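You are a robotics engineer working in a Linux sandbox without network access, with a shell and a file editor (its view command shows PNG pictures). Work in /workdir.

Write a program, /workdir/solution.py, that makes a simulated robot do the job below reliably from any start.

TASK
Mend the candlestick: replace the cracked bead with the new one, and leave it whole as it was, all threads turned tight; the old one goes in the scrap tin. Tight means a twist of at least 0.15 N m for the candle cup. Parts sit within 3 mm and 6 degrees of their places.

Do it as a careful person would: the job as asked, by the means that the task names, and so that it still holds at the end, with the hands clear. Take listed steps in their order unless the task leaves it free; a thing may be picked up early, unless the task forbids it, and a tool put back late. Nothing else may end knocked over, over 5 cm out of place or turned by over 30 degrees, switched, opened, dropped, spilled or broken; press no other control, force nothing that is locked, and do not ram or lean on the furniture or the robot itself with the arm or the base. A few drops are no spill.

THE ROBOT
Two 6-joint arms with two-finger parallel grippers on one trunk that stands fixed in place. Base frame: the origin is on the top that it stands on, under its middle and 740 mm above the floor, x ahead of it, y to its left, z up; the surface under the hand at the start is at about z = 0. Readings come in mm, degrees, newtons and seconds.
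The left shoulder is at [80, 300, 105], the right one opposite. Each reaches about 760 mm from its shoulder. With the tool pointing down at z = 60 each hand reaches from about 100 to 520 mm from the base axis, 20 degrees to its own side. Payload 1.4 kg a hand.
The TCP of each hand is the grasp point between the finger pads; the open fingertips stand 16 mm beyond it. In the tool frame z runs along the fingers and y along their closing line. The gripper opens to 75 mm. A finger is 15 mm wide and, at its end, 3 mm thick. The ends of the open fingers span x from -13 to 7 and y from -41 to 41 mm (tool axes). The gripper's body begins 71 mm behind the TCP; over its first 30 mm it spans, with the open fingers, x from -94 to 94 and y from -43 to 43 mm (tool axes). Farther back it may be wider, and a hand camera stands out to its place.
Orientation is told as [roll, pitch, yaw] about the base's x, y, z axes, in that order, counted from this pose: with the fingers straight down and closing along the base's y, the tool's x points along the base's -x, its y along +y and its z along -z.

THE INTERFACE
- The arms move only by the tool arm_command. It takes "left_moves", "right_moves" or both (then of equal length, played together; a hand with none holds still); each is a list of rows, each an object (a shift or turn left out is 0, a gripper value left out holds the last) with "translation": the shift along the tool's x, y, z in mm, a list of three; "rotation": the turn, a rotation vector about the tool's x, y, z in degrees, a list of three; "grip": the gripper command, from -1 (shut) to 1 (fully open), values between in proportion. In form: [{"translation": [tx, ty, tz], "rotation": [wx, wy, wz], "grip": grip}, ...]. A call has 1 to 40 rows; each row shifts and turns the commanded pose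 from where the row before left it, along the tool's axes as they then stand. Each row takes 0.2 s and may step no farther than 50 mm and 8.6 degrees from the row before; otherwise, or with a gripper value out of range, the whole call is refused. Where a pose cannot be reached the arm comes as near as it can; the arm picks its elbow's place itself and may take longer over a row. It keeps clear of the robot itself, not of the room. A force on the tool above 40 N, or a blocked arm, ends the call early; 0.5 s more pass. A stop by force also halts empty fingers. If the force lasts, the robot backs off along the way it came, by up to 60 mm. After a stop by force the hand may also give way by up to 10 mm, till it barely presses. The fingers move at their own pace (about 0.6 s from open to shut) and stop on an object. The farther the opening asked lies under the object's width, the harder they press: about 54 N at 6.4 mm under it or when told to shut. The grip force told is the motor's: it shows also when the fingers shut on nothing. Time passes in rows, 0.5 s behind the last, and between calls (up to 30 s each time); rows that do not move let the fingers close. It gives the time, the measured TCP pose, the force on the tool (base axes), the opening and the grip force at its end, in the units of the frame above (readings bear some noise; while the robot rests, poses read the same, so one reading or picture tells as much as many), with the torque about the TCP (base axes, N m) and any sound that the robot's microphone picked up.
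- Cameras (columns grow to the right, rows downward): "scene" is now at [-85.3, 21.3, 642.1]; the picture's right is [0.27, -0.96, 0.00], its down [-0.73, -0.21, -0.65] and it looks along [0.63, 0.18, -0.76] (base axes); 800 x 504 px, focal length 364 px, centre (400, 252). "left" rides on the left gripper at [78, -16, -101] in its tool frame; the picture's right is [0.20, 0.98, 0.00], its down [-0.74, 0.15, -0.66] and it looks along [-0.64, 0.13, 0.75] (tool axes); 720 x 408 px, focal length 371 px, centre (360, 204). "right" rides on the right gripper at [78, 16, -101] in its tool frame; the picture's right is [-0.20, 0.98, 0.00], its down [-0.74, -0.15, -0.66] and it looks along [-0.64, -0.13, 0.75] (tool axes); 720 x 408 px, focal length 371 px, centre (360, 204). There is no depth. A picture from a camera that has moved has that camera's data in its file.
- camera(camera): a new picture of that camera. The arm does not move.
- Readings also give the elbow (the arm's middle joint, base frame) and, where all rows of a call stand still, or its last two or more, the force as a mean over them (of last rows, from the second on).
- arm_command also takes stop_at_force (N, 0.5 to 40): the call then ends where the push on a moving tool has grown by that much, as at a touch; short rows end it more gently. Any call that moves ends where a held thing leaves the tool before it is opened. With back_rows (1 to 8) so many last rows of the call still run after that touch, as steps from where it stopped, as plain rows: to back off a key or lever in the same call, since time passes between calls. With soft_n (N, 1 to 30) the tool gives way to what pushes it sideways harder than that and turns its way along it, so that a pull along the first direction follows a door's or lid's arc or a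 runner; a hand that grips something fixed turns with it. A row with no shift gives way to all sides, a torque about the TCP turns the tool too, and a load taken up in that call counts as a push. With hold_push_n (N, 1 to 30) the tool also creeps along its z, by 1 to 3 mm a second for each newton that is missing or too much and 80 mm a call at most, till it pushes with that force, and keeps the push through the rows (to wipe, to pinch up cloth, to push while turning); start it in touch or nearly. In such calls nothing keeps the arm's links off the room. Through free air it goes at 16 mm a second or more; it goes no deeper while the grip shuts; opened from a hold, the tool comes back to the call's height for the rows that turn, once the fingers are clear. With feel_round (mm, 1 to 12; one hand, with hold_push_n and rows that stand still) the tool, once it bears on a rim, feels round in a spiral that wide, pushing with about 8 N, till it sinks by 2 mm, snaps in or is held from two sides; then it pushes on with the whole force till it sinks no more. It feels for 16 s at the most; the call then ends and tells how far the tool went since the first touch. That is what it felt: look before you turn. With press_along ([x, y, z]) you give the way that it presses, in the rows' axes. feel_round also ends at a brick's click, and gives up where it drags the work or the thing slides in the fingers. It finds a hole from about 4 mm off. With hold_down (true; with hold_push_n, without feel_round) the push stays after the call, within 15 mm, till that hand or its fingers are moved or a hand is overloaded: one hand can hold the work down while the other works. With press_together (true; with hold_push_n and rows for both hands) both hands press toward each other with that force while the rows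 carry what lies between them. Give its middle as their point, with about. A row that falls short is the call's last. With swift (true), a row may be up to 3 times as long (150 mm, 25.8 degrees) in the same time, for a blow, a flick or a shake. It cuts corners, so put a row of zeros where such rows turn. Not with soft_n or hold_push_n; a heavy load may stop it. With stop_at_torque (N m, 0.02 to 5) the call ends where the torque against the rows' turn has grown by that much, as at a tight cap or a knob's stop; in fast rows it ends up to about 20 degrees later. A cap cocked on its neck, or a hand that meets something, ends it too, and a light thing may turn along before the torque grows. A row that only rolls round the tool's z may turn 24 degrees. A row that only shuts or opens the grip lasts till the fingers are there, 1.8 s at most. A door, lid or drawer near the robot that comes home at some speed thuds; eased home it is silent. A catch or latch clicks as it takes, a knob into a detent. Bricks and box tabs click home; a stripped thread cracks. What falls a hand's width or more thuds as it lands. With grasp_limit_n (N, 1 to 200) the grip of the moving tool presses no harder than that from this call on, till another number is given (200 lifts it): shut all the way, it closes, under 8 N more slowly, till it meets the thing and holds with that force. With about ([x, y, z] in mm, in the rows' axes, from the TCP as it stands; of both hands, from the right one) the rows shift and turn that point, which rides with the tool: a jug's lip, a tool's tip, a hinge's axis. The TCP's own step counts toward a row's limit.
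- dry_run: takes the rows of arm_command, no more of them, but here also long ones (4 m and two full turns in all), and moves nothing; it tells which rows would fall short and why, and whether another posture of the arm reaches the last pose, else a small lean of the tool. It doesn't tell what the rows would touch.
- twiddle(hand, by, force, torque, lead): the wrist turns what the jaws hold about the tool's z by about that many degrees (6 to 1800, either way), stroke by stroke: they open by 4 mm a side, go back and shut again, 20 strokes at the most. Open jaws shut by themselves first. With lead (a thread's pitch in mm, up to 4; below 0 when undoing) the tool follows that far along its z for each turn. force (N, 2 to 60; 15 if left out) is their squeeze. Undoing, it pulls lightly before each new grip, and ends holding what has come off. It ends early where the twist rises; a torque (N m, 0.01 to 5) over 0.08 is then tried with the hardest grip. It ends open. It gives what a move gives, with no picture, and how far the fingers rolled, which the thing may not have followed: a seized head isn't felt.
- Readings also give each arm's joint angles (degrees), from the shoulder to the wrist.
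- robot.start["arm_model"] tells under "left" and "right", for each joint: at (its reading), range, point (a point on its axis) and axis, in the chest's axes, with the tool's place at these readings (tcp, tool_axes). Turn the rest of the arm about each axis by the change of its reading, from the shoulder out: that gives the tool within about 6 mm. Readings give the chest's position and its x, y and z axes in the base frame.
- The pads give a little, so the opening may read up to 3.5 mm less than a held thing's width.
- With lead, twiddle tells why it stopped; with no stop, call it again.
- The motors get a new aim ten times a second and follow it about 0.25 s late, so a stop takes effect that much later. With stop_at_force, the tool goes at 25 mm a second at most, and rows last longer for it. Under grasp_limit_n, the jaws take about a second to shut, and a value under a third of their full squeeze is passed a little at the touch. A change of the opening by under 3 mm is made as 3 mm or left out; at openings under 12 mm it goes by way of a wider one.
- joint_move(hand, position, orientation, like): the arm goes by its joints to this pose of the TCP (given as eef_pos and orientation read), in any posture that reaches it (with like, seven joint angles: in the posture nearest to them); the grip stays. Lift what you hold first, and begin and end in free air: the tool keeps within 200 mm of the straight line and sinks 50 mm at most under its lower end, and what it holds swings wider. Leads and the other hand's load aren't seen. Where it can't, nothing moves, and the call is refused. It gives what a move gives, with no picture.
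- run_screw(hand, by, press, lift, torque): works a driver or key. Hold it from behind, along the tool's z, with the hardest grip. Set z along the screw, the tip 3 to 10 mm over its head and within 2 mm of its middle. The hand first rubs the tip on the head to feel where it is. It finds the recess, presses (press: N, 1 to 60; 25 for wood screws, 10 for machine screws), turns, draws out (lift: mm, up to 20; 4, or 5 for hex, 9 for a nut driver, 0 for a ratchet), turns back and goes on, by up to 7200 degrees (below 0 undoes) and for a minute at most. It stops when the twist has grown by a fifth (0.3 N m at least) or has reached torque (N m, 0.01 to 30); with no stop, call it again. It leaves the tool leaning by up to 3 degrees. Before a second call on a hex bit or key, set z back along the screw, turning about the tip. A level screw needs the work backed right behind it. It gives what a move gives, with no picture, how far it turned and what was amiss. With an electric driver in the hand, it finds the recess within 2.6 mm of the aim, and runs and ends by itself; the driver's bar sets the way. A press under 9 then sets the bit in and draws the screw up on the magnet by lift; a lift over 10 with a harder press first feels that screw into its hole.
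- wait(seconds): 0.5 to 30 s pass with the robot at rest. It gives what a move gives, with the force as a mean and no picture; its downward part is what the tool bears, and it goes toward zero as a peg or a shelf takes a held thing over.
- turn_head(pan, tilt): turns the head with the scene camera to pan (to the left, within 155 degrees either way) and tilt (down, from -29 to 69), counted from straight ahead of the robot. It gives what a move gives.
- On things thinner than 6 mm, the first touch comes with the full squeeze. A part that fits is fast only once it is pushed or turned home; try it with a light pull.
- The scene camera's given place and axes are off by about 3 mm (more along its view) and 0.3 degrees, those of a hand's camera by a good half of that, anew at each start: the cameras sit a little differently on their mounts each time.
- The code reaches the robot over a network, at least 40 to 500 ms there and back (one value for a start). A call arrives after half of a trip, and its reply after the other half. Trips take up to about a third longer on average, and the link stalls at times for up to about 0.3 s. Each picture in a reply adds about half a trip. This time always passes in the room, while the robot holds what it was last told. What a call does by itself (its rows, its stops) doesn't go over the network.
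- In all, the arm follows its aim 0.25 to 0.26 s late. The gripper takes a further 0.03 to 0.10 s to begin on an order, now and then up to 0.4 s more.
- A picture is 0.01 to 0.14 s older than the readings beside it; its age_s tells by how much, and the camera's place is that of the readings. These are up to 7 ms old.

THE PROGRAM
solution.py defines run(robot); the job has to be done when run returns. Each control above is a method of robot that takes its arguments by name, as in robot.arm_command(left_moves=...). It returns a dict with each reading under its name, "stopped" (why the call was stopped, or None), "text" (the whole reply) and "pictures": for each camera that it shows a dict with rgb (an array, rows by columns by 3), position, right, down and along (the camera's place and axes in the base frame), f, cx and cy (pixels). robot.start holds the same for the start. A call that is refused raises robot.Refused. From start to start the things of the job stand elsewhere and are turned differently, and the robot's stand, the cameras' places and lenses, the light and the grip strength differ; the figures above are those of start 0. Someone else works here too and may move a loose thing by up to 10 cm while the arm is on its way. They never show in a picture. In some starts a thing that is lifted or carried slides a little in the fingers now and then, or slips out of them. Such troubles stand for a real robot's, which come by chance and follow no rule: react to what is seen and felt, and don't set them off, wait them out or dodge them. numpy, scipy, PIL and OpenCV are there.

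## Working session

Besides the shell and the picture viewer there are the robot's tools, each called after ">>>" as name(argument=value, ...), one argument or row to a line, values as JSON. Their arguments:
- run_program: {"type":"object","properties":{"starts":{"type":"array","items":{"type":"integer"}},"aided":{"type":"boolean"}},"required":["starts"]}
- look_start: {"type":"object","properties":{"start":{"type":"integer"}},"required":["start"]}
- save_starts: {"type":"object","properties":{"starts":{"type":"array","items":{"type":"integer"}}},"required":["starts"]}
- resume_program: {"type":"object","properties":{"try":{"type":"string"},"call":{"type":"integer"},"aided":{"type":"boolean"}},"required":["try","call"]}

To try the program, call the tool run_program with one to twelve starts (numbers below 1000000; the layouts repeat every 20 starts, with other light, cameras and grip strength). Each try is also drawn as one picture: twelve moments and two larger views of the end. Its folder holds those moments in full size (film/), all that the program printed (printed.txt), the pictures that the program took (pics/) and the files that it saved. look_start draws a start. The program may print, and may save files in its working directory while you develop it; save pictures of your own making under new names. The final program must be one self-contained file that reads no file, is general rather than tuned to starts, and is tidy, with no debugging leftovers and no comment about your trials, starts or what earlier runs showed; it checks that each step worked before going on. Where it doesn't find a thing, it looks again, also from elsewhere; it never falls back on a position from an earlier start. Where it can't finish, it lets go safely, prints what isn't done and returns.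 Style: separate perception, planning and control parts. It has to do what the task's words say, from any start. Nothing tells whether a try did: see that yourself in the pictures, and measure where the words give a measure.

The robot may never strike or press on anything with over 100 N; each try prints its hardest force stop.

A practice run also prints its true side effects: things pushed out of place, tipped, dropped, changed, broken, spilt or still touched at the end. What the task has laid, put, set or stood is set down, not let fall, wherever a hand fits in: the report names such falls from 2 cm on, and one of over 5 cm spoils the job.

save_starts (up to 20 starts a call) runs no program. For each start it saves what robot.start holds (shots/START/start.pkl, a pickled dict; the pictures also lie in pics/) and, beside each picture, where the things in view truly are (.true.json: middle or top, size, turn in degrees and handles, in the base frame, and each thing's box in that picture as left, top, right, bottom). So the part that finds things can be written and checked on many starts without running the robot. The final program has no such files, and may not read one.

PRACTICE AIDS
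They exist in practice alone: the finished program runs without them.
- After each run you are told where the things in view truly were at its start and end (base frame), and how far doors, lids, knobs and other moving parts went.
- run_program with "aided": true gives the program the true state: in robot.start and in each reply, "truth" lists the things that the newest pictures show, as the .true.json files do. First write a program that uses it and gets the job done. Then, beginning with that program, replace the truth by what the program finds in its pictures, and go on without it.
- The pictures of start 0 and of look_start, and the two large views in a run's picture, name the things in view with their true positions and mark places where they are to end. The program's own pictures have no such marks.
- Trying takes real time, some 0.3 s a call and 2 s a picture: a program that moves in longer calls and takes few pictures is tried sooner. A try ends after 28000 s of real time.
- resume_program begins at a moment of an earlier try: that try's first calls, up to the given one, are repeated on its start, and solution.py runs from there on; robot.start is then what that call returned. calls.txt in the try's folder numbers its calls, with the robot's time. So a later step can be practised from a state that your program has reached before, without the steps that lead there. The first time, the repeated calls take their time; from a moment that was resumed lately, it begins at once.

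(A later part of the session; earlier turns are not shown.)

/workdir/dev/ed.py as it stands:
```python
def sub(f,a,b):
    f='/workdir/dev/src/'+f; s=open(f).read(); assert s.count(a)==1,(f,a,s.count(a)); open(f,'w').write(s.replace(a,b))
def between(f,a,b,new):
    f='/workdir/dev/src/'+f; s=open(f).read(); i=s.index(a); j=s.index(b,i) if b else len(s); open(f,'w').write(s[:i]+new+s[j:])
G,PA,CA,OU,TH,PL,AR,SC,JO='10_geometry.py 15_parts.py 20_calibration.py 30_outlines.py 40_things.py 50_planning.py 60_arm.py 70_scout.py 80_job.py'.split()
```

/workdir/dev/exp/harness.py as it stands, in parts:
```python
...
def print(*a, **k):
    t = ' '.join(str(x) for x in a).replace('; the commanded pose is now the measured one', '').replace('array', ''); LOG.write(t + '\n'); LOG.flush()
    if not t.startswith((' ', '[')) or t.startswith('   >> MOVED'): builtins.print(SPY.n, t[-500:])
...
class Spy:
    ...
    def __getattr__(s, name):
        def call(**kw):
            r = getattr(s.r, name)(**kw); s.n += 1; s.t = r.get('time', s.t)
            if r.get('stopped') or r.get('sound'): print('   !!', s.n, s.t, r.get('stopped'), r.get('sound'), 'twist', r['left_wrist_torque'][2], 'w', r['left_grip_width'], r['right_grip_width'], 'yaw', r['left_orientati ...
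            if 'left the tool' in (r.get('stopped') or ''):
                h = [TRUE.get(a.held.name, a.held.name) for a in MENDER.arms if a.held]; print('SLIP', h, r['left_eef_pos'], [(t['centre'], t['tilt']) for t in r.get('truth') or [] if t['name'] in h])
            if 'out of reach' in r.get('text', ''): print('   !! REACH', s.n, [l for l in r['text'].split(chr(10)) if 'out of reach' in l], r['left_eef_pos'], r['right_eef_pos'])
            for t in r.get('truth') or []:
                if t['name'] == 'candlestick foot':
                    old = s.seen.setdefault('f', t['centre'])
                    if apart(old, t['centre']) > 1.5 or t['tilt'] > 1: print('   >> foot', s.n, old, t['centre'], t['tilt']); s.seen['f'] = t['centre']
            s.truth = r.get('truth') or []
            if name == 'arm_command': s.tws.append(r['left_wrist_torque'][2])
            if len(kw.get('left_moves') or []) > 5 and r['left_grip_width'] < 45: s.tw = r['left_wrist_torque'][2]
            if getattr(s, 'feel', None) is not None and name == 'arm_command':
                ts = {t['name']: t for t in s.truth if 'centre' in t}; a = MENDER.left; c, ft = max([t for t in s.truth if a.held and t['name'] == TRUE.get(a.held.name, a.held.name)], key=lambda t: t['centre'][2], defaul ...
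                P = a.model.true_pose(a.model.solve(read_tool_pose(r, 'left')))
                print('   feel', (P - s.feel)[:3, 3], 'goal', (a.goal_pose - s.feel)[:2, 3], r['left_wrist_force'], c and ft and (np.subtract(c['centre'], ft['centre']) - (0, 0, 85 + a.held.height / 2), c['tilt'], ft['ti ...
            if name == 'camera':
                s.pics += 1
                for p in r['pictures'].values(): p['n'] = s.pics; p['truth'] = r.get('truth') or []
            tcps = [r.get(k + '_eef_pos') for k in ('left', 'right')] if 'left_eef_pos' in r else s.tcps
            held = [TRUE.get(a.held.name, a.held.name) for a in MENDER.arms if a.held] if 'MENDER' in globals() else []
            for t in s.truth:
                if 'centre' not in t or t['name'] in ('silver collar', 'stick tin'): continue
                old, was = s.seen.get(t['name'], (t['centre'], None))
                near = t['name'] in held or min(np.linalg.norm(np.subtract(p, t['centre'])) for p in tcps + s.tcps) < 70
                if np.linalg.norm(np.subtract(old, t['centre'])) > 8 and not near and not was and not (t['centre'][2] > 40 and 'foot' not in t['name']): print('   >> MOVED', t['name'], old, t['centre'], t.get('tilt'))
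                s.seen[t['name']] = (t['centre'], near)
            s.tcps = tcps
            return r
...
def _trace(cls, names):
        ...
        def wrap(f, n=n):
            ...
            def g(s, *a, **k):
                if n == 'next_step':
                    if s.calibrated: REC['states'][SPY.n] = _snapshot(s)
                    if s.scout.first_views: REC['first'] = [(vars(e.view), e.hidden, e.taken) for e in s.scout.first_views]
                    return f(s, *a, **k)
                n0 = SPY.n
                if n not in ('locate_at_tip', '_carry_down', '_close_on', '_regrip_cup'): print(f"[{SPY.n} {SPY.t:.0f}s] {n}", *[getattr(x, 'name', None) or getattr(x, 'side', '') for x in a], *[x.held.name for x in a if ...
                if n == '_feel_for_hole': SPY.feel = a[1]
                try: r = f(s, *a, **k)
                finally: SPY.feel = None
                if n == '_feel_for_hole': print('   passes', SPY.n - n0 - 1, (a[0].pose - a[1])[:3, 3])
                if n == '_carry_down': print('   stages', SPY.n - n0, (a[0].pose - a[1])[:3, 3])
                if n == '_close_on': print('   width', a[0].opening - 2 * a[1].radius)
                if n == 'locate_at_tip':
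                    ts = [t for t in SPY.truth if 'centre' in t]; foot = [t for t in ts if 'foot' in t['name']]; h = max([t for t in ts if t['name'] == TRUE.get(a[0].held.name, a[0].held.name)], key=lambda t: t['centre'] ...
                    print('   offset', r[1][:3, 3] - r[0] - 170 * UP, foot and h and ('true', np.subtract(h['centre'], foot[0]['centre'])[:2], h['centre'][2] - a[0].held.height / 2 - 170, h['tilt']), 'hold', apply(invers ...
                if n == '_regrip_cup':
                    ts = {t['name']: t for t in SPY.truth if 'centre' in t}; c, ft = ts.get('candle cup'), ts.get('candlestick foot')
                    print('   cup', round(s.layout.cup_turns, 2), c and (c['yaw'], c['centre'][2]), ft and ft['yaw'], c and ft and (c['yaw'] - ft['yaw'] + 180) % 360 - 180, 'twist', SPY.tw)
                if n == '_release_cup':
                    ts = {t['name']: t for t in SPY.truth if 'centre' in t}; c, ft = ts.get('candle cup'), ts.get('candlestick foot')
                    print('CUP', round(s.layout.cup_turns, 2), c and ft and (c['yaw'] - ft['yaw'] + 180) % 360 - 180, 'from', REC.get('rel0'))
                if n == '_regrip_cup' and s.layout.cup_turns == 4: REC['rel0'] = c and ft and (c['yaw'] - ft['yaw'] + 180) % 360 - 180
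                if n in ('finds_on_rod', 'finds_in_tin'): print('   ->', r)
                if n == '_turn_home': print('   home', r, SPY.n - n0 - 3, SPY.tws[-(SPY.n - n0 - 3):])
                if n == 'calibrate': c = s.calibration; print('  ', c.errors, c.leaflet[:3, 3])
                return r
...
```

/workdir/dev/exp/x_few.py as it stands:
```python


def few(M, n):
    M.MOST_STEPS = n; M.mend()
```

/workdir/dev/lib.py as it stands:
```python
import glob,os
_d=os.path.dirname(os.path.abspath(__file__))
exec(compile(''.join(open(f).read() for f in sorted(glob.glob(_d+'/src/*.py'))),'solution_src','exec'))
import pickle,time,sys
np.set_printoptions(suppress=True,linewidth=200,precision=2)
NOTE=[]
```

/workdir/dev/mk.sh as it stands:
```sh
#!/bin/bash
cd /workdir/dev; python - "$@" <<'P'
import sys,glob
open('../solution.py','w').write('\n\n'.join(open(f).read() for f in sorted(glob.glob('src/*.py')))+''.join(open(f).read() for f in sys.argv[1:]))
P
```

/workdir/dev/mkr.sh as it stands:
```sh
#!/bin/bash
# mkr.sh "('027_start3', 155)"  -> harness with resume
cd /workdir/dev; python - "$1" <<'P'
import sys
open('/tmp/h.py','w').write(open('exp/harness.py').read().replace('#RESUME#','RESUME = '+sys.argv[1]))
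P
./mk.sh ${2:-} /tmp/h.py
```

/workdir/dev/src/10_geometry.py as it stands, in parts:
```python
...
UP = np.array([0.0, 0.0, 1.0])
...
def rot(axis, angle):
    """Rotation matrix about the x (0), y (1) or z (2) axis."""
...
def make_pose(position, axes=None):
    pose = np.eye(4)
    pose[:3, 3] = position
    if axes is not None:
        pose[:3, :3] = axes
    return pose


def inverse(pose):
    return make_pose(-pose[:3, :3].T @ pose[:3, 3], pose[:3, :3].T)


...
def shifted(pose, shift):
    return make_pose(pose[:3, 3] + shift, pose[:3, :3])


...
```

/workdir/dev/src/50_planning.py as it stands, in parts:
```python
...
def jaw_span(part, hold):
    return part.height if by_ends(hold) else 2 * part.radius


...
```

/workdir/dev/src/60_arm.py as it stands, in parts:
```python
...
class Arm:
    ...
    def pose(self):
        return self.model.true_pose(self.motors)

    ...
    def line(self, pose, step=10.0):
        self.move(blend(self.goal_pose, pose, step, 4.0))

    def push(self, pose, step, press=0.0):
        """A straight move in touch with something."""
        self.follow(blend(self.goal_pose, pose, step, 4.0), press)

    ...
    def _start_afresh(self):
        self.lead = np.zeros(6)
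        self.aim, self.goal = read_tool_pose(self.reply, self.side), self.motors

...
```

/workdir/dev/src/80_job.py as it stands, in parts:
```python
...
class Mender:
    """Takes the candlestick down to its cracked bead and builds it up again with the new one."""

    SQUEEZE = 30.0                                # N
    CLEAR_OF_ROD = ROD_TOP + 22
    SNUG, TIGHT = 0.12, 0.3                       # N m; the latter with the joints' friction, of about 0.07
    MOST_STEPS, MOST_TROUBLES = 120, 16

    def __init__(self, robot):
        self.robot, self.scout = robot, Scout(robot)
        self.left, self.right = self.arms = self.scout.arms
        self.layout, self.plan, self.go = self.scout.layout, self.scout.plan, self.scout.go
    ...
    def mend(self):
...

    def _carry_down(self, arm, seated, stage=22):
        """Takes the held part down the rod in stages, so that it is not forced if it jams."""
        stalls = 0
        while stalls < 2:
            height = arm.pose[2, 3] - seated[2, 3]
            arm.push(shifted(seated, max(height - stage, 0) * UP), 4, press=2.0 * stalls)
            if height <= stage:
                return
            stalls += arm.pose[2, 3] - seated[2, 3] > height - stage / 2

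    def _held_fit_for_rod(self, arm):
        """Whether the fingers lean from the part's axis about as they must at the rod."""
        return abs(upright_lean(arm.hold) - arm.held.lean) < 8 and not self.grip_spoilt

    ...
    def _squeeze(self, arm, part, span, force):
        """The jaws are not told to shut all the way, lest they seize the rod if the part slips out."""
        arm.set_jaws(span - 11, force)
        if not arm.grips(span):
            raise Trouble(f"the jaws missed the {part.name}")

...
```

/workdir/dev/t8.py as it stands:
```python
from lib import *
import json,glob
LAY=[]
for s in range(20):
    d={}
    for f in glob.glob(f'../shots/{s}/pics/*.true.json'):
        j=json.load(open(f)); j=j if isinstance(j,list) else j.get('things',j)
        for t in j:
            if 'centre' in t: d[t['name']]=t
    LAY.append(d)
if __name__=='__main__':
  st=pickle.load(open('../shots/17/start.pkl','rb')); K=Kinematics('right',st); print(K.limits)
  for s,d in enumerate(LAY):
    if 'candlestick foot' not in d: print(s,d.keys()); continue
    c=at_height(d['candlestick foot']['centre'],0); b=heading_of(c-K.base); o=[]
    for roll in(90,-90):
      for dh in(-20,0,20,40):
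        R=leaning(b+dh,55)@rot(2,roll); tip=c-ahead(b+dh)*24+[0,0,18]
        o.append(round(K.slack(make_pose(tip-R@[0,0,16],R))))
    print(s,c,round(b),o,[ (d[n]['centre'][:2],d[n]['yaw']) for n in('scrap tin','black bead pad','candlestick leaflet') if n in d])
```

```bash
cd /workdir/dev; cat > /tmp/e.py <<'E'
from ed import *
between(JO,'    def _carry_down','    def _held_fit_for_rod','''    def _carry_down(self, arm, seated, stage=22):
        """Takes the held part down the rod in stages. If it jams, a light grip lets it come into line."""
        stalls = 0
        while stalls < 3:
            height = arm.pose[2, 3] - seated[2, 3]
            arm.push(shifted(seated, max(height - stage, 0) * UP), 4)
            if height <= stage:
                return
            if arm.pose[2, 3] - seated[2, 3] > height - stage / 2:
                stalls += 1
                self._squeeze(arm, arm.held, jaw_span(arm.held, arm.hold), self.LIGHT_SQUEEZE)

''')
sub(JO,'    SQUEEZE = 30.0                                # N','    SQUEEZE, LIGHT_SQUEEZE = 30.0, 4.0            # N')
E
PYTHONPATH=. python /tmp/e.py; python - <<'E'
s=open('/workdir/dev/exp/harness.py').read()
s=s.replace("if n == '_feel_for_hole': SPY.feel = a[1]","if n in ('_feel_for_hole', '_carry_down'): SPY.feel = a[1]")
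s=s.replace("r['left_wrist_force'], c and ft","r['left_wrist_force'], r['left_finger_force'], c and ft")
open('/workdir/dev/exp/harness.py','w').write(s)
E
./mkr.sh "('052_start60', 279, lambda M: few(M, 1))" exp/x_few.py
```

```text
(no output)
```

>>> resume_program(
  try="052_start60",
  call=279,
  aided=true,
)

```text
start 60: the program ran to its end; ended at 601 s after 22 calls; force stops 0; side effects: none; picture: runs/054_start60/film.png
truly, at the start (base frame, mm): candlestick foot middle [310.0, 150.0, 85.0], turned -117.0 degrees; new bead middle [328.0, 350.0, 22.0], turned -95.0 degrees; silver collar middle [310.0, 150.0, 70.0], turned -117.0 degrees; silver baluster middle [310.0, 150.0, 96.0], turned -117.0 degrees; silver collar middle [310.0, 150.0, 122.0], turned -117.0 degrees; drip pan middle [310.0, 150.0, 155.0], turned -117.0 degrees; candle cup middle [310.0, 150.0, 180.0], turned -117.0 degrees; cracked bead middle [310.0, 150.0, 50.0], turned -117.0 degrees; stick tin top [304.0, -136.0, 4.0], turned -80.0 degrees; black bead pad middle [328.0, 350.0, 4.0], turned -95.0 degrees; scrap tin middle [304.0, -136.0, 14.0], turned -80.0 degrees; candlestick leaflet middle [611.0, 62.0, 133.0], turned -85.0 degrees
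truly, at the end (base frame, mm): candlestick foot middle [311.0, 150.0, 85.0], turned -116.0 degrees; new bead middle [311.0, 150.0, 50.0], turned -93.0 degrees; silver collar middle [529.0, 367.0, 6.0], turned -93.0 degrees; silver baluster middle [416.0, 449.0, 20.0], turned -79.0 degrees; silver collar middle [271.0, 522.0, 6.0], turned -36.0 degrees; jasper bead middle [322.0, 461.0, 10.0], turned -51.0 degrees; drip pan middle [388.0, 4.0, 7.0], turned -126.0 degrees; candle cup middle [445.0, 276.0, 19.0], turned -96.0 degrees; cracked bead middle [297.0, -138.0, 18.0], turned -136.0 degrees; stick tin top [304.0, -136.0, 4.0], turned -80.0 degrees; black bead pad middle [328.0, 350.0, 4.0], turned -95.0 degrees; scrap tin middle [304.0, -136.0, 14.0], turned -80.0 degrees
301 Not done: the lower collar is not on the rod; the baluster is not on the rod; the upper collar is not on the rod; the red bead is not on the rod; the drip pan is not on the rod; the candle cup is not on the rod; the candle cup has not been turned tight.
301 END 301 601.2 5 cpu 1
```

```bash
cd /workdir/dev; grep -v "find_rod\|find_in_jaws" ../runs/054_start60/log.txt | cut -c1-170 | head -30
```

```text
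[279 0s] mend
[279 0s] thread_on left new bead
   offset [-0.1  1.1  9. ] ('true', ([0., 2.]), np.float64(10.0), 0) hold [-2.7  0.1  8.9]
[287 574s] _feel_for_hole left  new bead
   feel [-2.8  0.7 -9. ] goal [-0.  0.] [0.9, -0.2, 0.0] 26.3 (([-2.,  1., -9.]), 0, 1)
   passes 0 [-2.5  1.2 -9. ]
   offset [-0.7 -0.5 -7.4] ('true', ([-1.,  0.]), np.float64(-12.0), 0) hold [-6.6  0.3  5. ]
   feel [-1.  -0.3 89. ] goal [-0.  0.] [0.9, -1.2, -0.4] 26.2 (([ -1.,   0., -35.]), 0, 0)
   feel [-1.1 -1.  65.5] goal [-0.  0.] [-0.4, -0.7, 0.9] 25.7 (([ -1.,   0., -58.]), 1, 0)
   feel [-1.2 -1.2 41.9] goal [-0.  0.] [-1.5, 0.6, 0.5] 26.1 (([ -1.,   0., -82.]), 1, 0)
   feel [-0.8 -0.4 18.3] goal [-0.  0.] [-0.6, -1.1, 0.8] 26.1 (([  -1.,    0., -106.]), 0, 0)
   feel [-0.8 -0.7 -1.1] goal [-0.  0.] [-0.5, 0.5, 0.5] 26.2 (([   0.,    0., -125.]), 1, 0)
   stages 5 [-0.5 -0.1 -1.1]
   confirm_stick #[5] 0.41 at [303.6 149.5   1.2] d [-0.  -0.1  0.2] | candlestick foot err [-7.4 -0.5  1.2] t0 y-116.0
[300 597s] give_up
Not done: the lower collar is not on the rod; the baluster is not on the rod; the upper collar is not on the rod; the red bead is not on the rod; the drip pan is not on t
END 301 601.2 5 cpu 1
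```

```bash
cd /workdir/dev; cat > exp/x_mid.py <<'E'


def mid(M, n):
    for a in M.arms:
        a.reply = M.robot.wait(seconds=0.5); a._start_afresh()
    M.MOST_STEPS = n; M.mend()
E
./mkr.sh "('052_start60', 279, lambda M: mid(M, 1))" exp/x_mid.py
```

```text
(no output)
```

>>> resume_program(
  try="052_start60",
  call=285,
  aided=true,
)

```text
start 60: the program ran to its end; ended at 620 s after 24 calls; force stops 0; side effects: none; picture: runs/055_start60/film.png
truly, at the start (base frame, mm): candlestick foot middle [310.0, 150.0, 85.0], turned -117.0 degrees; new bead middle [328.0, 350.0, 22.0], turned -95.0 degrees; silver collar middle [310.0, 150.0, 70.0], turned -117.0 degrees; silver baluster middle [310.0, 150.0, 96.0], turned -117.0 degrees; silver collar middle [310.0, 150.0, 122.0], turned -117.0 degrees; drip pan middle [310.0, 150.0, 155.0], turned -117.0 degrees; candle cup middle [310.0, 150.0, 180.0], turned -117.0 degrees; cracked bead middle [310.0, 150.0, 50.0], turned -117.0 degrees; stick tin top [304.0, -136.0, 4.0], turned -80.0 degrees; black bead pad middle [328.0, 350.0, 4.0], turned -95.0 degrees; scrap tin middle [304.0, -136.0, 14.0], turned -80.0 degrees; candlestick leaflet middle [611.0, 62.0, 133.0], turned -85.0 degrees
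truly, at the end (base frame, mm): candlestick foot middle [311.0, 150.0, 85.0], turned -116.0 degrees; new bead middle [310.0, 150.0, 50.0], turned -92.0 degrees; silver collar middle [529.0, 367.0, 6.0], turned -93.0 degrees; silver baluster middle [416.0, 449.0, 20.0], turned -79.0 degrees; silver collar middle [271.0, 522.0, 6.0], turned -36.0 degrees; jasper bead middle [322.0, 461.0, 10.0], turned -51.0 degrees; drip pan middle [388.0, 4.0, 7.0], turned -126.0 degrees; candle cup middle [445.0, 276.0, 19.0], turned -96.0 degrees; cracked bead middle [297.0, -138.0, 18.0], turned -136.0 degrees; stick tin top [304.0, -136.0, 4.0], turned -80.0 degrees; black bead pad middle [328.0, 350.0, 4.0], turned -95.0 degrees; scrap tin middle [304.0, -136.0, 14.0], turned -80.0 degrees
303 Not done: the lower collar is not on the rod; the baluster is not on the rod; the upper collar is not on the rod; the red bead is not on the rod; the drip pan is not on the rod; the candle cup is not on the rod; the candle cup has not been turned tight.
303 END 303 620.2 5 cpu 2
```

```bash
cd /workdir/dev; grep -v "find_rod\|find_in_jaws" ../runs/055_start60/log.txt | cut -c1-170 | head -30
```

```text
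[281 573s] mend
[281 573s] thread_on left new bead
   offset [ 2.1  0.4 12.2] ('true', ([1., 1.]), np.float64(12.0), 1) hold [-3.3  0.5  8.2]
[288 592s] _feel_for_hole left  new bead
   feel [-2.8  0.7 -8.4] goal [-0.  0.] [0.9, 1.0, -0.1] 26.0 (([-2.,  1., -9.]), 0, 1)
   passes 0 [-2.5  1.2 -8.4]
   offset [ 0.3 -0.9 -4. ] ('true', ([0., 0.]), np.float64(-8.0), 1) hold [-6.4  0.6  4.9]
   feel [-0.4 -1.2 93.8] goal [-0.  0.] [2.0, -0.8, -0.1] 25.8 (([  0.,   0., -31.]), 1, 0)
   feel [-0.2 -1.2 70.7] goal [-0.  0.] [-0.8, 0.0, 1.3] 26.0 (([  0.,   0., -54.]), 1, 0)
   feel [-0.7 -1.2 48.1] goal [-0.  0.] [-0.3, 0.5, 0.8] 26.3 (([  0.,   0., -77.]), 0, 0)
   feel [-0.4 -0.5 24.9] goal [-0.  0.] [-0.5, 0.1, 0.7] 26.4 (([   0.,    0., -100.]), 1, 0)
   feel [-0.3 -0.4  1.9] goal [-0.  0.] [-0.9, -0.1, 0.9] 26.1 (([   0.,    0., -123.]), 0, 0)
   feel [-0.2 -1.   0.1] goal [-0.  0.] [-0.8, 0.5, 2.3] 26.2 (([   0.,    0., -125.]), 0, 0)
   stages 6 [ 0.1 -0.5  0.1]
   confirm_stick #[5] 0.41 at [303.4 149.2   0.8] d [-0.  -0.1 -0.1] | candlestick foot err [-7.6 -0.8  0.8] t0 y-116.0
[302 616s] give_up
Not done: the lower collar is not on the rod; the baluster is not on the rod; the upper collar is not on the rod; the red bead is not on the rod; the drip pan is not on t
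END 303 620.2 5 cpu 2
```

```bash
cd /workdir/dev; cat > exp/x_mid.py <<'E'


def mid(M, n, axis=1, angle=8):
    a = M.left; c = make_pose(a.held.height / 2 * UP)
    a.hold = a.hold @ c @ make_pose(np.zeros(3), rot(axis, angle)) @ inverse(c)
    M._held_fit_for_rod = lambda arm: not M.grip_spoilt
    M.MOST_STEPS = n; M.mend()
E
./mkr.sh "('052_start60', 279, lambda M: mid(M, 1, 1, -8))" exp/x_mid.py
```

```text
(no output)
```

>>> resume_program(
  try="052_start60",
  call=279,
  aided=true,
)

```text
start 60: the program ran to its end; ended at 624 s after 33 calls; force stops 0; side effects: none; picture: runs/056_start60/film.png
truly, at the start (base frame, mm): candlestick foot middle [310.0, 150.0, 85.0], turned -117.0 degrees; new bead middle [328.0, 350.0, 22.0], turned -95.0 degrees; silver collar middle [310.0, 150.0, 70.0], turned -117.0 degrees; silver baluster middle [310.0, 150.0, 96.0], turned -117.0 degrees; silver collar middle [310.0, 150.0, 122.0], turned -117.0 degrees; drip pan middle [310.0, 150.0, 155.0], turned -117.0 degrees; candle cup middle [310.0, 150.0, 180.0], turned -117.0 degrees; cracked bead middle [310.0, 150.0, 50.0], turned -117.0 degrees; stick tin top [304.0, -136.0, 4.0], turned -80.0 degrees; black bead pad middle [328.0, 350.0, 4.0], turned -95.0 degrees; scrap tin middle [304.0, -136.0, 14.0], turned -80.0 degrees; candlestick leaflet middle [611.0, 62.0, 133.0], turned -85.0 degrees
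truly, at the end (base frame, mm): candlestick foot middle [315.0, 148.0, 85.0], turned -115.0 degrees; new bead middle [438.0, 174.0, 14.0], turned -95.0 degrees; silver collar middle [529.0, 367.0, 6.0], turned -93.0 degrees; silver baluster middle [416.0, 449.0, 20.0], turned -79.0 degrees; silver collar middle [271.0, 522.0, 6.0], turned -36.0 degrees; jasper bead middle [322.0, 461.0, 10.0], turned -51.0 degrees; drip pan middle [388.0, 4.0, 7.0], turned -126.0 degrees; candle cup middle [445.0, 276.0, 19.0], turned -96.0 degrees; cracked bead middle [297.0, -138.0, 18.0], turned -136.0 degrees; stick tin top [304.0, -136.0, 4.0], turned -80.0 degrees; black bead pad middle [328.0, 350.0, 4.0], turned -95.0 degrees; scrap tin middle [304.0, -136.0, 14.0], turned -80.0 degrees
299 Trouble: the new bead did not go down the rod.
312 Not done: the new bead is not on the rod; the lower collar is not on the rod; the baluster is not on the rod; the upper collar is not on the rod; the red bead is not on the rod; the drip pan is not on the rod; the candle cup is not on the rod; the candle cup has not been turned tight.
312 END 312 623.8 5 cpu 2
```

```bash
cd /workdir/dev; grep -v "find_rod\|find_in_jaws" ../runs/056_start60/log.txt | cut -c1-170 | head -30; ./mkr.sh "('052_start60', 279, lambda M: mid(M, 1, 1, 9))" exp/x_mid.py
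```

```text
[279 0s] mend
[279 0s] thread_on left new bead
   offset [1.2 0.6 9.6] ('true', ([1., 1.]), np.float64(10.0), 8) hold [-3.3  0.4  9.3]
[287 574s] _feel_for_hole left  new bead
   feel [-0.6  0.1 -0.8] goal [-0.  0.] [0.3, 0.6, 3.1] 26.1 (([-1.,  1.,  1.]), 7, 0)
   feel [  1.   -2.  -10.5] goal [ 1.7 -3.4] [2.9, 0.7, -0.9] 26.0 (([  2.,  -1., -10.]), 9, 0)
   passes 1 [  1.3  -1.5 -10.5]
   offset [ 1.6 -0.4 -6.6] ('true', ([1., 0.]), np.float64(-10.0), 7) hold [-6.3  0.5  5.4]
   feel [ 2.5 -0.5 99.3] goal [-0.  0.] [-1.9, -0.7, 1.9] 25.9 (([  1.,   0., -25.]), 4, 1)
   feel [ 0.9 -0.1 80.3] goal [-0.  0.] [-0.9, -1.5, 1.1] 25.6 (([  0.,   0., -44.]), 3, 0)
   feel [ 0.5  0.1 58.4] goal [-0.  0.] [0.0, -0.5, 0.8] 26.3 (([  0.,   0., -66.]), 3, 0)
   feel [ 0.4  0.1 37.3] goal [-0.  0.] [-0.6, 0.1, 0.6] 26.2 (([  0.,   0., -87.]), 3, 0)
   feel [ 0.2  0.3 14.9] goal [-0.  0.] [-1.2, -1.4, 1.3] 26.1 (([   0.,    0., -109.]), 3, 0)
   >> foot 299 [311.0, 150.0, 85.0] [316.0, 147.0, 85.0] 0
   feel [ 6.2 -3.1 10. ] goal [-0.  0.] [-2.4, 0.5, 4.6] 25.8 (([   1.,   -1., -114.]), 1, 0)
   stages 6 [ 5.9 -3.7 10. ]
Trouble: the new bead did not go down the rod.
[299 596s] give_up
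[301 604s] park left new bead
   confirm_part #[5] 0.49 at [428.8 173.4   0.5] d [0.1 0.4 0.5] | new bead err [-9.2 -0.6  0.5] t0 y-95.0
Not done: the new bead is not on the rod; the lower collar is not on the rod; the baluster is not on the rod; the upper collar is not on the rod; the red bead is not on t
END 312 623.8 5 cpu 2
```

>>> resume_program(
  try="052_start60",
  call=279,
  aided=true,
)

```text
start 60: the program ran to its end; ended at 603 s after 23 calls; force stops 0; side effects: none; picture: runs/057_start60/film.png
truly, at the start (base frame, mm): candlestick foot middle [310.0, 150.0, 85.0], turned -117.0 degrees; new bead middle [328.0, 350.0, 22.0], turned -95.0 degrees; silver collar middle [310.0, 150.0, 70.0], turned -117.0 degrees; silver baluster middle [310.0, 150.0, 96.0], turned -117.0 degrees; silver collar middle [310.0, 150.0, 122.0], turned -117.0 degrees; drip pan middle [310.0, 150.0, 155.0], turned -117.0 degrees; candle cup middle [310.0, 150.0, 180.0], turned -117.0 degrees; cracked bead middle [310.0, 150.0, 50.0], turned -117.0 degrees; stick tin top [304.0, -136.0, 4.0], turned -80.0 degrees; black bead pad middle [328.0, 350.0, 4.0], turned -95.0 degrees; scrap tin middle [304.0, -136.0, 14.0], turned -80.0 degrees; candlestick leaflet middle [611.0, 62.0, 133.0], turned -85.0 degrees
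truly, at the end (base frame, mm): candlestick foot middle [311.0, 150.0, 85.0], turned -116.0 degrees; new bead middle [311.0, 149.0, 50.0], turned -137.0 degrees; silver collar middle [529.0, 367.0, 6.0], turned -93.0 degrees; silver baluster middle [416.0, 449.0, 20.0], turned -79.0 degrees; silver collar middle [271.0, 522.0, 6.0], turned -36.0 degrees; jasper bead middle [322.0, 461.0, 10.0], turned -51.0 degrees; drip pan middle [388.0, 4.0, 7.0], turned -126.0 degrees; candle cup middle [445.0, 276.0, 19.0], turned -96.0 degrees; cracked bead middle [297.0, -138.0, 18.0], turned -136.0 degrees; stick tin top [304.0, -136.0, 4.0], turned -80.0 degrees; black bead pad middle [328.0, 350.0, 4.0], turned -95.0 degrees; scrap tin middle [304.0, -136.0, 14.0], turned -80.0 degrees
302 Not done: the lower collar is not on the rod; the baluster is not on the rod; the upper collar is not on the rod; the red bead is not on the rod; the drip pan is not on the rod; the candle cup is not on the rod; the candle cup has not been turned tight.
302 END 302 602.9 5 cpu 2
```

```bash
cd /workdir/dev; grep -v "find_rod\|find_in_jaws" ../runs/057_start60/log.txt | cut -c1-170 | head -30
```

```text
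[279 0s] mend
[279 0s] thread_on left new bead
   offset [-1.5  0.2  9.9] ('true', ([-1.,  0.]), np.float64(10.0), 9) hold [-2.6 -0.2  8. ]
[287 573s] _feel_for_hole left  new bead
   feel [-2.7  3.5 -9.6] goal [-0. -0.] [0.2, -1.4, 0.4] 26.3 (([ -1.,   2., -10.]), 8, 1)
   passes 0 [-2.9  3.1 -9.6]
   offset [-1.2  1.1 -2.9] ('true', ([0., 1.]), np.float64(-8.0), 10) hold [-7.3 -0.2  4.9]
   feel [-0.8 -0.1 99.6] goal [-0. -0.] [-0.8, 0.7, 0.2] 26.2 (([  0.,   0., -24.]), 4, 0)
   feel [-0.5 -0.2 79. ] goal [-0. -0.] [1.7, -0.2, 0.7] 25.8 (([  0.,   0., -45.]), 3, 0)
   feel [-1.3 -0.3 56.8] goal [-0. -0.] [0.1, -0.6, 0.5] 25.6 (([  0.,   0., -67.]), 3, 0)
   feel [-1.2 -0.2 34.6] goal [-0. -0.] [0.3, 0.7, 0.2] 26.3 (([  0.,   0., -90.]), 2, 0)
   feel [-1.4 -0.2 12.6] goal [-0. -0.] [0.3, 0.5, -0.1] 26.2 (([   0.,    0., -112.]), 2, 0)
   feel [-1.3 -0.3  0.3] goal [-0. -0.] [-0.2, -0.4, 0.8] 26.1 (([   0.,    0., -124.]), 2, 0)
   stages 6 [-1.5 -0.7  0.3]
   confirm_stick #[5] 0.41 at [303.4 149.3   0.6] d [-0.3 -0.2 -0.4] | candlestick foot err [-7.6 -0.7  0.6] t0 y-116.0
[301 597s] give_up
Not done: the lower collar is not on the rod; the baluster is not on the rod; the upper collar is not on the rod; the red bead is not on the rod; the drip pan is not on t
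END 302 602.9 5 cpu 2
```

```bash
cd /workdir/dev; cat ../runs/05[2]*/log.txt ../runs/047*/log.txt | grep -A1 "passes\|find_in_jaws" | grep -B0 "offset" | awk '{gsub(/[\[\]\(\),]/," "); print}' | awk '$4<0 && $4>-6.5' | cut -c1-110 | sort -k4 -n -r | head -12;  ./mkr.sh "('052_start60', 279, lambda M: mid(M, 1, 0, 8))" exp/x_mid.py
```

```text
   offset  -4.3  8.1 -1.3   'true'    -4.   6.    np.float64 0.0   1  hold   5.4 -0.7 17.2 
   offset   6.7 12.8 -2.2   'true'     6.  11.    np.float64 0.0   15  hold  -2.6 -0.5 22.2 
   offset   1.3  0.2 -2.9   'true'    0.  0.    np.float64 -8.0   1  hold  -1.2 -0.7  5.8 
   offset   0.  -0.1 -3.3   'true'     0.  -1.    np.float64 -9.0   0  hold  -4.1 -1.1  5.4 
   offset   0.4 -0.  -3.6   'true'    0.  0.    np.float64 -8.0   2  hold  -5.4  0.2  6.4 
   offset   0.6 -0.2 -3.8   'true'    -1.  -1.    np.float64 -8.0   2  hold  -5.4 -0.7  5.9 
   offset   0.5  0.9 -3.8   'true'    0.  1.    np.float64 -3.75   4  hold  -3.5 -0.  12.  
   offset   0.2  0.9 -4.1   'true'    -1.   2.    np.float64 -10.0   4  hold  -6.5 -0.2  6.4 
   offset   1.1 -0.1 -4.2   'true'    0.  0.    np.float64 -4.75   0  hold  1.2 0.6 8.9 
   offset   0.7  0.9 -4.2   'true'     0.  -1.    np.float64 -4.75   0  hold   0.6 -0.2  8.9 
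   offset   0.1  0.  -4.2   'true'    0.  0.    np.float64 -8.0   4  hold  -3.4 -0.3  5.6 
   offset   1.2  0.1 -4.3   'true'    0.  0.    np.float64 -4.75   0  hold   0.1 -0.3  8.6 
```

>>> resume_program(
  try="052_start60",
  call=279,
  aided=true,
)

```text
start 60: the program ran to its end; ended at 606 s after 26 calls; force stops 0; side effects: none; picture: runs/058_start60/film.png
truly, at the start (base frame, mm): candlestick foot middle [310.0, 150.0, 85.0], turned -117.0 degrees; new bead middle [328.0, 350.0, 22.0], turned -95.0 degrees; silver collar middle [310.0, 150.0, 70.0], turned -117.0 degrees; silver baluster middle [310.0, 150.0, 96.0], turned -117.0 degrees; silver collar middle [310.0, 150.0, 122.0], turned -117.0 degrees; drip pan middle [310.0, 150.0, 155.0], turned -117.0 degrees; candle cup middle [310.0, 150.0, 180.0], turned -117.0 degrees; cracked bead middle [310.0, 150.0, 50.0], turned -117.0 degrees; stick tin top [304.0, -136.0, 4.0], turned -80.0 degrees; black bead pad middle [328.0, 350.0, 4.0], turned -95.0 degrees; scrap tin middle [304.0, -136.0, 14.0], turned -80.0 degrees; candlestick leaflet middle [611.0, 62.0, 133.0], turned -85.0 degrees
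truly, at the end (base frame, mm): candlestick foot middle [310.0, 147.0, 85.0], turned -112.0 degrees; new bead middle [310.0, 147.0, 50.0], turned -137.0 degrees; silver collar middle [529.0, 367.0, 6.0], turned -93.0 degrees; silver baluster middle [416.0, 449.0, 20.0], turned -79.0 degrees; silver collar middle [271.0, 522.0, 6.0], turned -36.0 degrees; jasper bead middle [322.0, 461.0, 10.0], turned -51.0 degrees; drip pan middle [388.0, 4.0, 7.0], turned -126.0 degrees; candle cup middle [445.0, 276.0, 19.0], turned -96.0 degrees; cracked bead middle [297.0, -138.0, 18.0], turned -136.0 degrees; stick tin top [304.0, -136.0, 4.0], turned -80.0 degrees; black bead pad middle [328.0, 350.0, 4.0], turned -95.0 degrees; scrap tin middle [304.0, -136.0, 14.0], turned -80.0 degrees
305 Not done: the lower collar is not on the rod; the baluster is not on the rod; the upper collar is not on the rod; the red bead is not on the rod; the drip pan is not on the rod; the candle cup is not on the rod; the candle cup has not been turned tight.
305 END 305 605.7 5 cpu 2
```

```bash
cd /workdir/dev; grep -v "find_rod\|find_in_jaws" ../runs/058_start60/log.txt | cut -c1-170 | head -30
```

```text
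[279 0s] mend
[279 0s] thread_on left new bead
   offset [ 0.5 -0.5 10.1] ('true', ([0., 0.]), np.float64(11.0), 8) hold [-2.2  0.3  8.4]
[288 574s] _feel_for_hole left  new bead
   feel [ 0.6  3.1 -7.9] goal [-0.  0.] [0.9, -0.7, 0.9] 26.0 (([ 1.,  1., -6.]), 8, 0)
   passes 0 [ 0.4  2.7 -7.9]
   offset [ 1.1  0.8 -5.6] ('true', ([1., 1.]), np.float64(-11.0), 8) hold [-6.6 -0.4  3.9]
   >> foot 294 [311.0, 150.0, 85.0] [312.0, 147.0, 86.0] 1
   feel [  2.9  -3.4 105.8] goal [-0.  0.] [-1.4, 0.4, 4.4] 25.7 (([  2.,   0., -18.]), 6, 1)
   feel [  2.3  -3.6 104.9] goal [-0.  0.] [-2.0, 0.8, 4.3] 7.9 (([  1.,   0., -19.]), 6, 1)
   >> foot 296 [312.0, 147.0, 86.0] [310.0, 147.0, 85.0] 0
   feel [-0.1 -2.6 88.7] goal [-0.  0.] [-1.8, -0.5, 1.1] 4.7 (([  0.,   0., -33.]), 3, 0)
   feel [-0.8 -2.7 69.7] goal [-0.  0.] [0.9, -0.1, 0.2] 4.5 (([  0.,   0., -52.]), 2, 0)
   feel [-0.6 -2.5 50.4] goal [-0.  0.] [-0.6, 0.2, 0.3] 4.0 (([  0.,   0., -72.]), 2, 0)
   feel [-0.8 -2.2 31.5] goal [-0.  0.] [-0.8, 0.3, 0.2] 4.7 (([  0.,   0., -90.]), 2, 0)
   feel [-1.  -2.5 12. ] goal [-0.  0.] [-0.4, -0.3, 0.4] 4.7 (([   0.,    0., -110.]), 2, 0)
   feel [-1.2 -2.4  1.9] goal [-0.  0.] [0.3, 0.0, 1.0] 3.9 (([   0.,    0., -120.]), 2, 0)
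   stages 8 [-1.4 -2.8  1.9]
   confirm_stick #[5] 0.42 at [301.8 148.5   2.2] d [-1.6 -0.9  1.2] | candlestick foot err [-8.2  1.5  2.2] t0 y-112.0
[304 600s] give_up
Not done: the lower collar is not on the rod; the baluster is not on the rod; the upper collar is not on the rod; the red bead is not on the rod; the drip pan is not on t
END 305 605.7 5 cpu 2
```

```bash
cd /workdir/dev; wc -l /tmp/r1 /tmp/r2; cat sim.py | cut -c1-220; cat simall.sh
```

```text
  164 /tmp/r1
  164 /tmp/r2
  328 total
"""Offline planner test: a kinematic robot, with perception replaced by the layout's truth."""
from t8 import *
import traceback
class Fake:
    class Refused(Exception): pass
    def __init__(s,seed):
        s.start=dict(pickle.load(open(f'../shots/{seed%20}/start.pkl','rb'))); s.r=dict(s.start,stopped=None,text=''); s.calls=0; s.rows=0; s.pics=0
        s.P={k:read_tool_pose(s.start,k) for k in('left','right')}; s.M=None; s.turn=0
    def arm_command(s,left_moves=None,right_moves=None,**kw):
        k='left' if left_moves else 'right'; s.calls+=1; r=dict(s.r,stopped=None); h0=heading_of(s.P[k][:3,2])
        for row in left_moves or right_moves:
            s.rows+=1; s.P[k]=s.P[k]@make_pose(row.get('translation',[0,0,0]),from_rotvec(row.get('rotation',[0,0,0])))
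            if 'grip' in row: r[k+'_grip_width']=(row['grip']+1)*37.5+(10 if 'grasp_limit_n' in kw else 0)
        r['left_wrist_torque']=[0,0,.4*(s.turn>1460)]
        if 'stop_at_torque' in kw:
            s.turn+=abs(h0-heading_of(s.P[k][:3,2]))
            if s.turn>1460: r['stopped']='torque'
        r[k+'_eef_pos']=s.P[k][:3,3]; r[k+'_orientation']=Rotation.from_matrix(s.P[k][:3,:3]@FINGERS_DOWN).as_euler('xyz',degrees=True); s.r=r; return r
def world(seed,moves=None):
    d=LAY[seed%20]; R=Fake(seed); M=Mender(R); S=M.scout; lay=M.layout; t=d['candlestick leaflet']
    lay.leaflet=make_pose(t['centre'],rot(2,t['yaw']+90)@rot(1,30)@np.array([[0,0,1],[-1,0,0],[0,-1,0.]]))
    T=lay.tabletop; T.bare[:]=(T.points[...,1]<(535 if seed%20==9 else 620))&(T.points[...,0]<640)&(T.points[...,0]>-50)
    g=lambda n,z=0: at_height(d[n]['centre'],z)+(moves or {}).get(n,0)
    lay.loose[NEW_BEAD]=make_pose(g('black bead pad',8)); lay.stick=g('candlestick foot'); lay.tin,lay.pad=[replace(b,place=g(n),heading=d[n]['yaw']) for b,n in((TIN,'scrap tin'),(PAD,'black bead pad'))]
    def look(a): R.pics+=1; return type('V',(),dict(origin=apply(a.pose,a.model.mount[:3,3])))
    lay.wall=T.left_edge(); M.calibrated=M.surveyed=True; S.finds_in_tin=lambda:True
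    for a in S.arms:
        a.look=lambda a=a:look(a); a.friction=a.FRICTION=np.full(6,1e-3); a.BACKLASH=np.zeros(6); a._give=lambda m:np.full(6,1e-6)
        a.move(S.plan[a].swing(a.goal_pose,S.plan[a].high_pose(35)))
    S.edges=lambda *v:None
    def locate_part(part,rivals=()): n=len(S._look_at(part.middle(lay.loose[part]),260,(32,44,22,56,70),[part])); R.few+=n<2
    R.few=0; S.locate_part=locate_part; S.locate_tin=lambda:None; S.locate_at_tip=lambda a,reach:(lay.stick,a.pose@a.hold); S._scene_view=lambda:None; M._feel_for_hole=lambda a,p:None
    return R,M
fit_outline=lambda prof,pose,*a,**k:(pose,.6); sight=fit_outline; sits_on_rod=shows_tin=lambda *a:True
import lib
for n in('fit_outline','sight','sits_on_rod','shows_tin'): setattr(lib,n,globals()[n])
def chart(lay,s):
    im=np.full((260,380,3),255,np.uint8); px=lambda p:(int((650-p[1])/2.5),int((600-p[0])/2.5))
    for x,y,r,t in lay.posts(): cv2.circle(im,px((x,y)),int(r/2.5),(0,0,0),1)
    cv2.line(im,*[px(apply(lay.leaflet,[x,150,0])) for x in(-210,210)],(255,0,0),2)
    for k,p in enumerate(list(lay.loose.values())[1:]): cv2.putText(im,str(k),px(p[:3,3]+[-10,10,0]),0,.4,(0,0,255))
    cv2.putText(im,str(s),(3,15),0,.5,(0,0,0)); cv2.rectangle(im,(0,0),(379,259),(0,0,0)); return im
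def one(seed,moves=None):
    R,M=world(seed,moves); t0=time.time(); notes=[]; slow=[]; R.tm={}
    for a,p in M.plan.items():
        def wrap(p=p,f=p.route,w=p.watch_poses,st=p.stroke):
            def route(g,o):
                t=time.time(); r=f(g,o); slow.append((round(time.time()-t,1),len(r or []),(round(min(p.gaps([g],o)[0],99)),sys._getframe(2).f_code.co_name))); return r
            def watch(o):
                r=w(o)
                if sys._getframe(1).f_code.co_name=='thread_on': notes.append(None if r is None else round(heading_of(r[:3,2])-heading_of(o[:3,2])))
                return r
            def stroke():
                r=st(); notes.append(r and ('stroke',round(r[1]-r[0]))); return r
            p.route,p.stroke=route,stroke
            for nm in ('parking_pose','table_grip'):
                def timed(*a,f=getattr(p,nm),nm=nm):
                    t=time.time(); r=f(*a); R.tm[nm]=max(R.tm.get(nm,0),round(time.time()-t,1)); return r
                setattr(p,nm,timed)
        wrap()
    try:
        M.scout.locate_stick(); n=0
        while not M.done:
            M.next_step(); n+=1; assert n<60
            if M.scrapped and not hasattr(M,'im'): M.im=chart(M.layout,seed); R.tm['spots']=[(round(M.plan[M.left].bearing(p[:3,3])),round(apart(p[:3,3],M.left.model.base))) for p in list(M.layout.loose.values())[1:]]; c
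        res='ok'
    except Trouble as e: res=f'FAIL {e} threaded {len(M.layout.threaded)} '+' '.join(f.name for f in traceback.extract_tb(e.__traceback__)[2:4])
    print(seed,M.layout.stick[:2],res,R.calls,R.rows,R.pics,'few',R.few,notes,'slowest',max(slow or [0]),'legs',max([s[1] for s in slow]+[0]),'gap',min([s[2] for s in slow]+[(99,'')]),R.tm,round(time.time()-t0),flush=Tru
if __name__=='__main__':
    for s in map(int,sys.argv[1:]): one(s)
(OMP_NUM_THREADS=1 python sim.py 0 1 2 3 4 5 6 7 8 9 > /tmp/s1 2>&1 &  OMP_NUM_THREADS=1 python sim.py 10 11 12 13 14 15 16 17 18 19 > /tmp/s2 2>&1; wait); cat /tmp/s1 /tmp/s2
```

```bash
cd /workdir/dev; sleep 200; cat /tmp/rp.out; wc -l /tmp/r1 /tmp/r2; cat t8.py | head -20; python - <<'E'
from t8 import *
for k in range(20):
    d=LAY[k]; print(k,*[np.array(d[n]['centre'][:2]).astype(int) for n in ('candlestick foot','scrap tin','black bead pad','candlestick leaflet')], d['candlestick leaflet']['yaw'])
E
```

```text
  184 /tmp/r1
  184 /tmp/r2
  368 total
from lib import *
import json,glob
LAY=[]
for s in range(20):
    d={}
    for f in glob.glob(f'../shots/{s}/pics/*.true.json'):
        j=json.load(open(f)); j=j if isinstance(j,list) else j.get('things',j)
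        for t in j:
            if 'centre' in t: d[t['name']]=t
    LAY.append(d)
if __name__=='__main__':
  st=pickle.load(open('../shots/17/start.pkl','rb')); K=Kinematics('right',st); print(K.limits)
  for s,d in enumerate(LAY):
    if 'candlestick foot' not in d: print(s,d.keys()); continue
    c=at_height(d['candlestick foot']['centre'],0); b=heading_of(c-K.base); o=[]
    for roll in(90,-90):
      for dh in(-20,0,20,40):
        R=leaning(b+dh,55)@rot(2,roll); tip=c-ahead(b+dh)*24+[0,0,18]
        o.append(round(K.slack(make_pose(tip-R@[0,0,16],R))))
    print(s,c,round(b),o,[ (d[n]['centre'][:2],d[n]['yaw']) for n in('scrap tin','black bead pad','candlestick leaflet') if n in d])
0 [310 150] [ 304 -136] [328 350] [611  62] -85.0
1 [226 -52] [ 285 -207] [277 211] [518  -7] -80.0
2 [193 152] [332 -65] [256 341] [553 174] -98.0
3 [127 107] [204 -48] [199 367] [470 174] -104.0
4 [243  39] [ 316 -184] [297 199] [587  88] -91.0
5 [313 192] [ 259 -103] [313 305] [540 163] -82.0
6 [342 126] [330 -94] [332 270] [579  89] -102.0
7 [318 116] [263 -79] [332 298] [562  90] -86.0
8 [206 147] [ 313 -186] [332 226] [603  23] -89.0
9 [168  94] [ 332 -237] [294 138] [564 -68] -75.0
10 [179  68] [ 263 -135] [237 334] [522   2] -80.0
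11 [202  73] [ 323 -113] [275 310] [534 188] -81.0
12 [235  59] [ 223 -110] [205 332] [495  72] -94.0
13 [342 137] [ 266 -119] [274 251] [543 103] -81.0
14 [294 161] [ 277 -188] [255 282] [522 -37] -96.0
15 [179   0] [ 313 -180] [299 230] [597  31] -99.0
16 [384 106] [317 -98] [304 286] [594  30] -98.0
17 [280  71] [ 322 -234] [303 229] [566  67] -108.0
18 [390  93] [ 313 -137] [296 288] [597 101] -99.0
19 [322  50] [ 197 -137] [232 313] [511 117] -88.0
```

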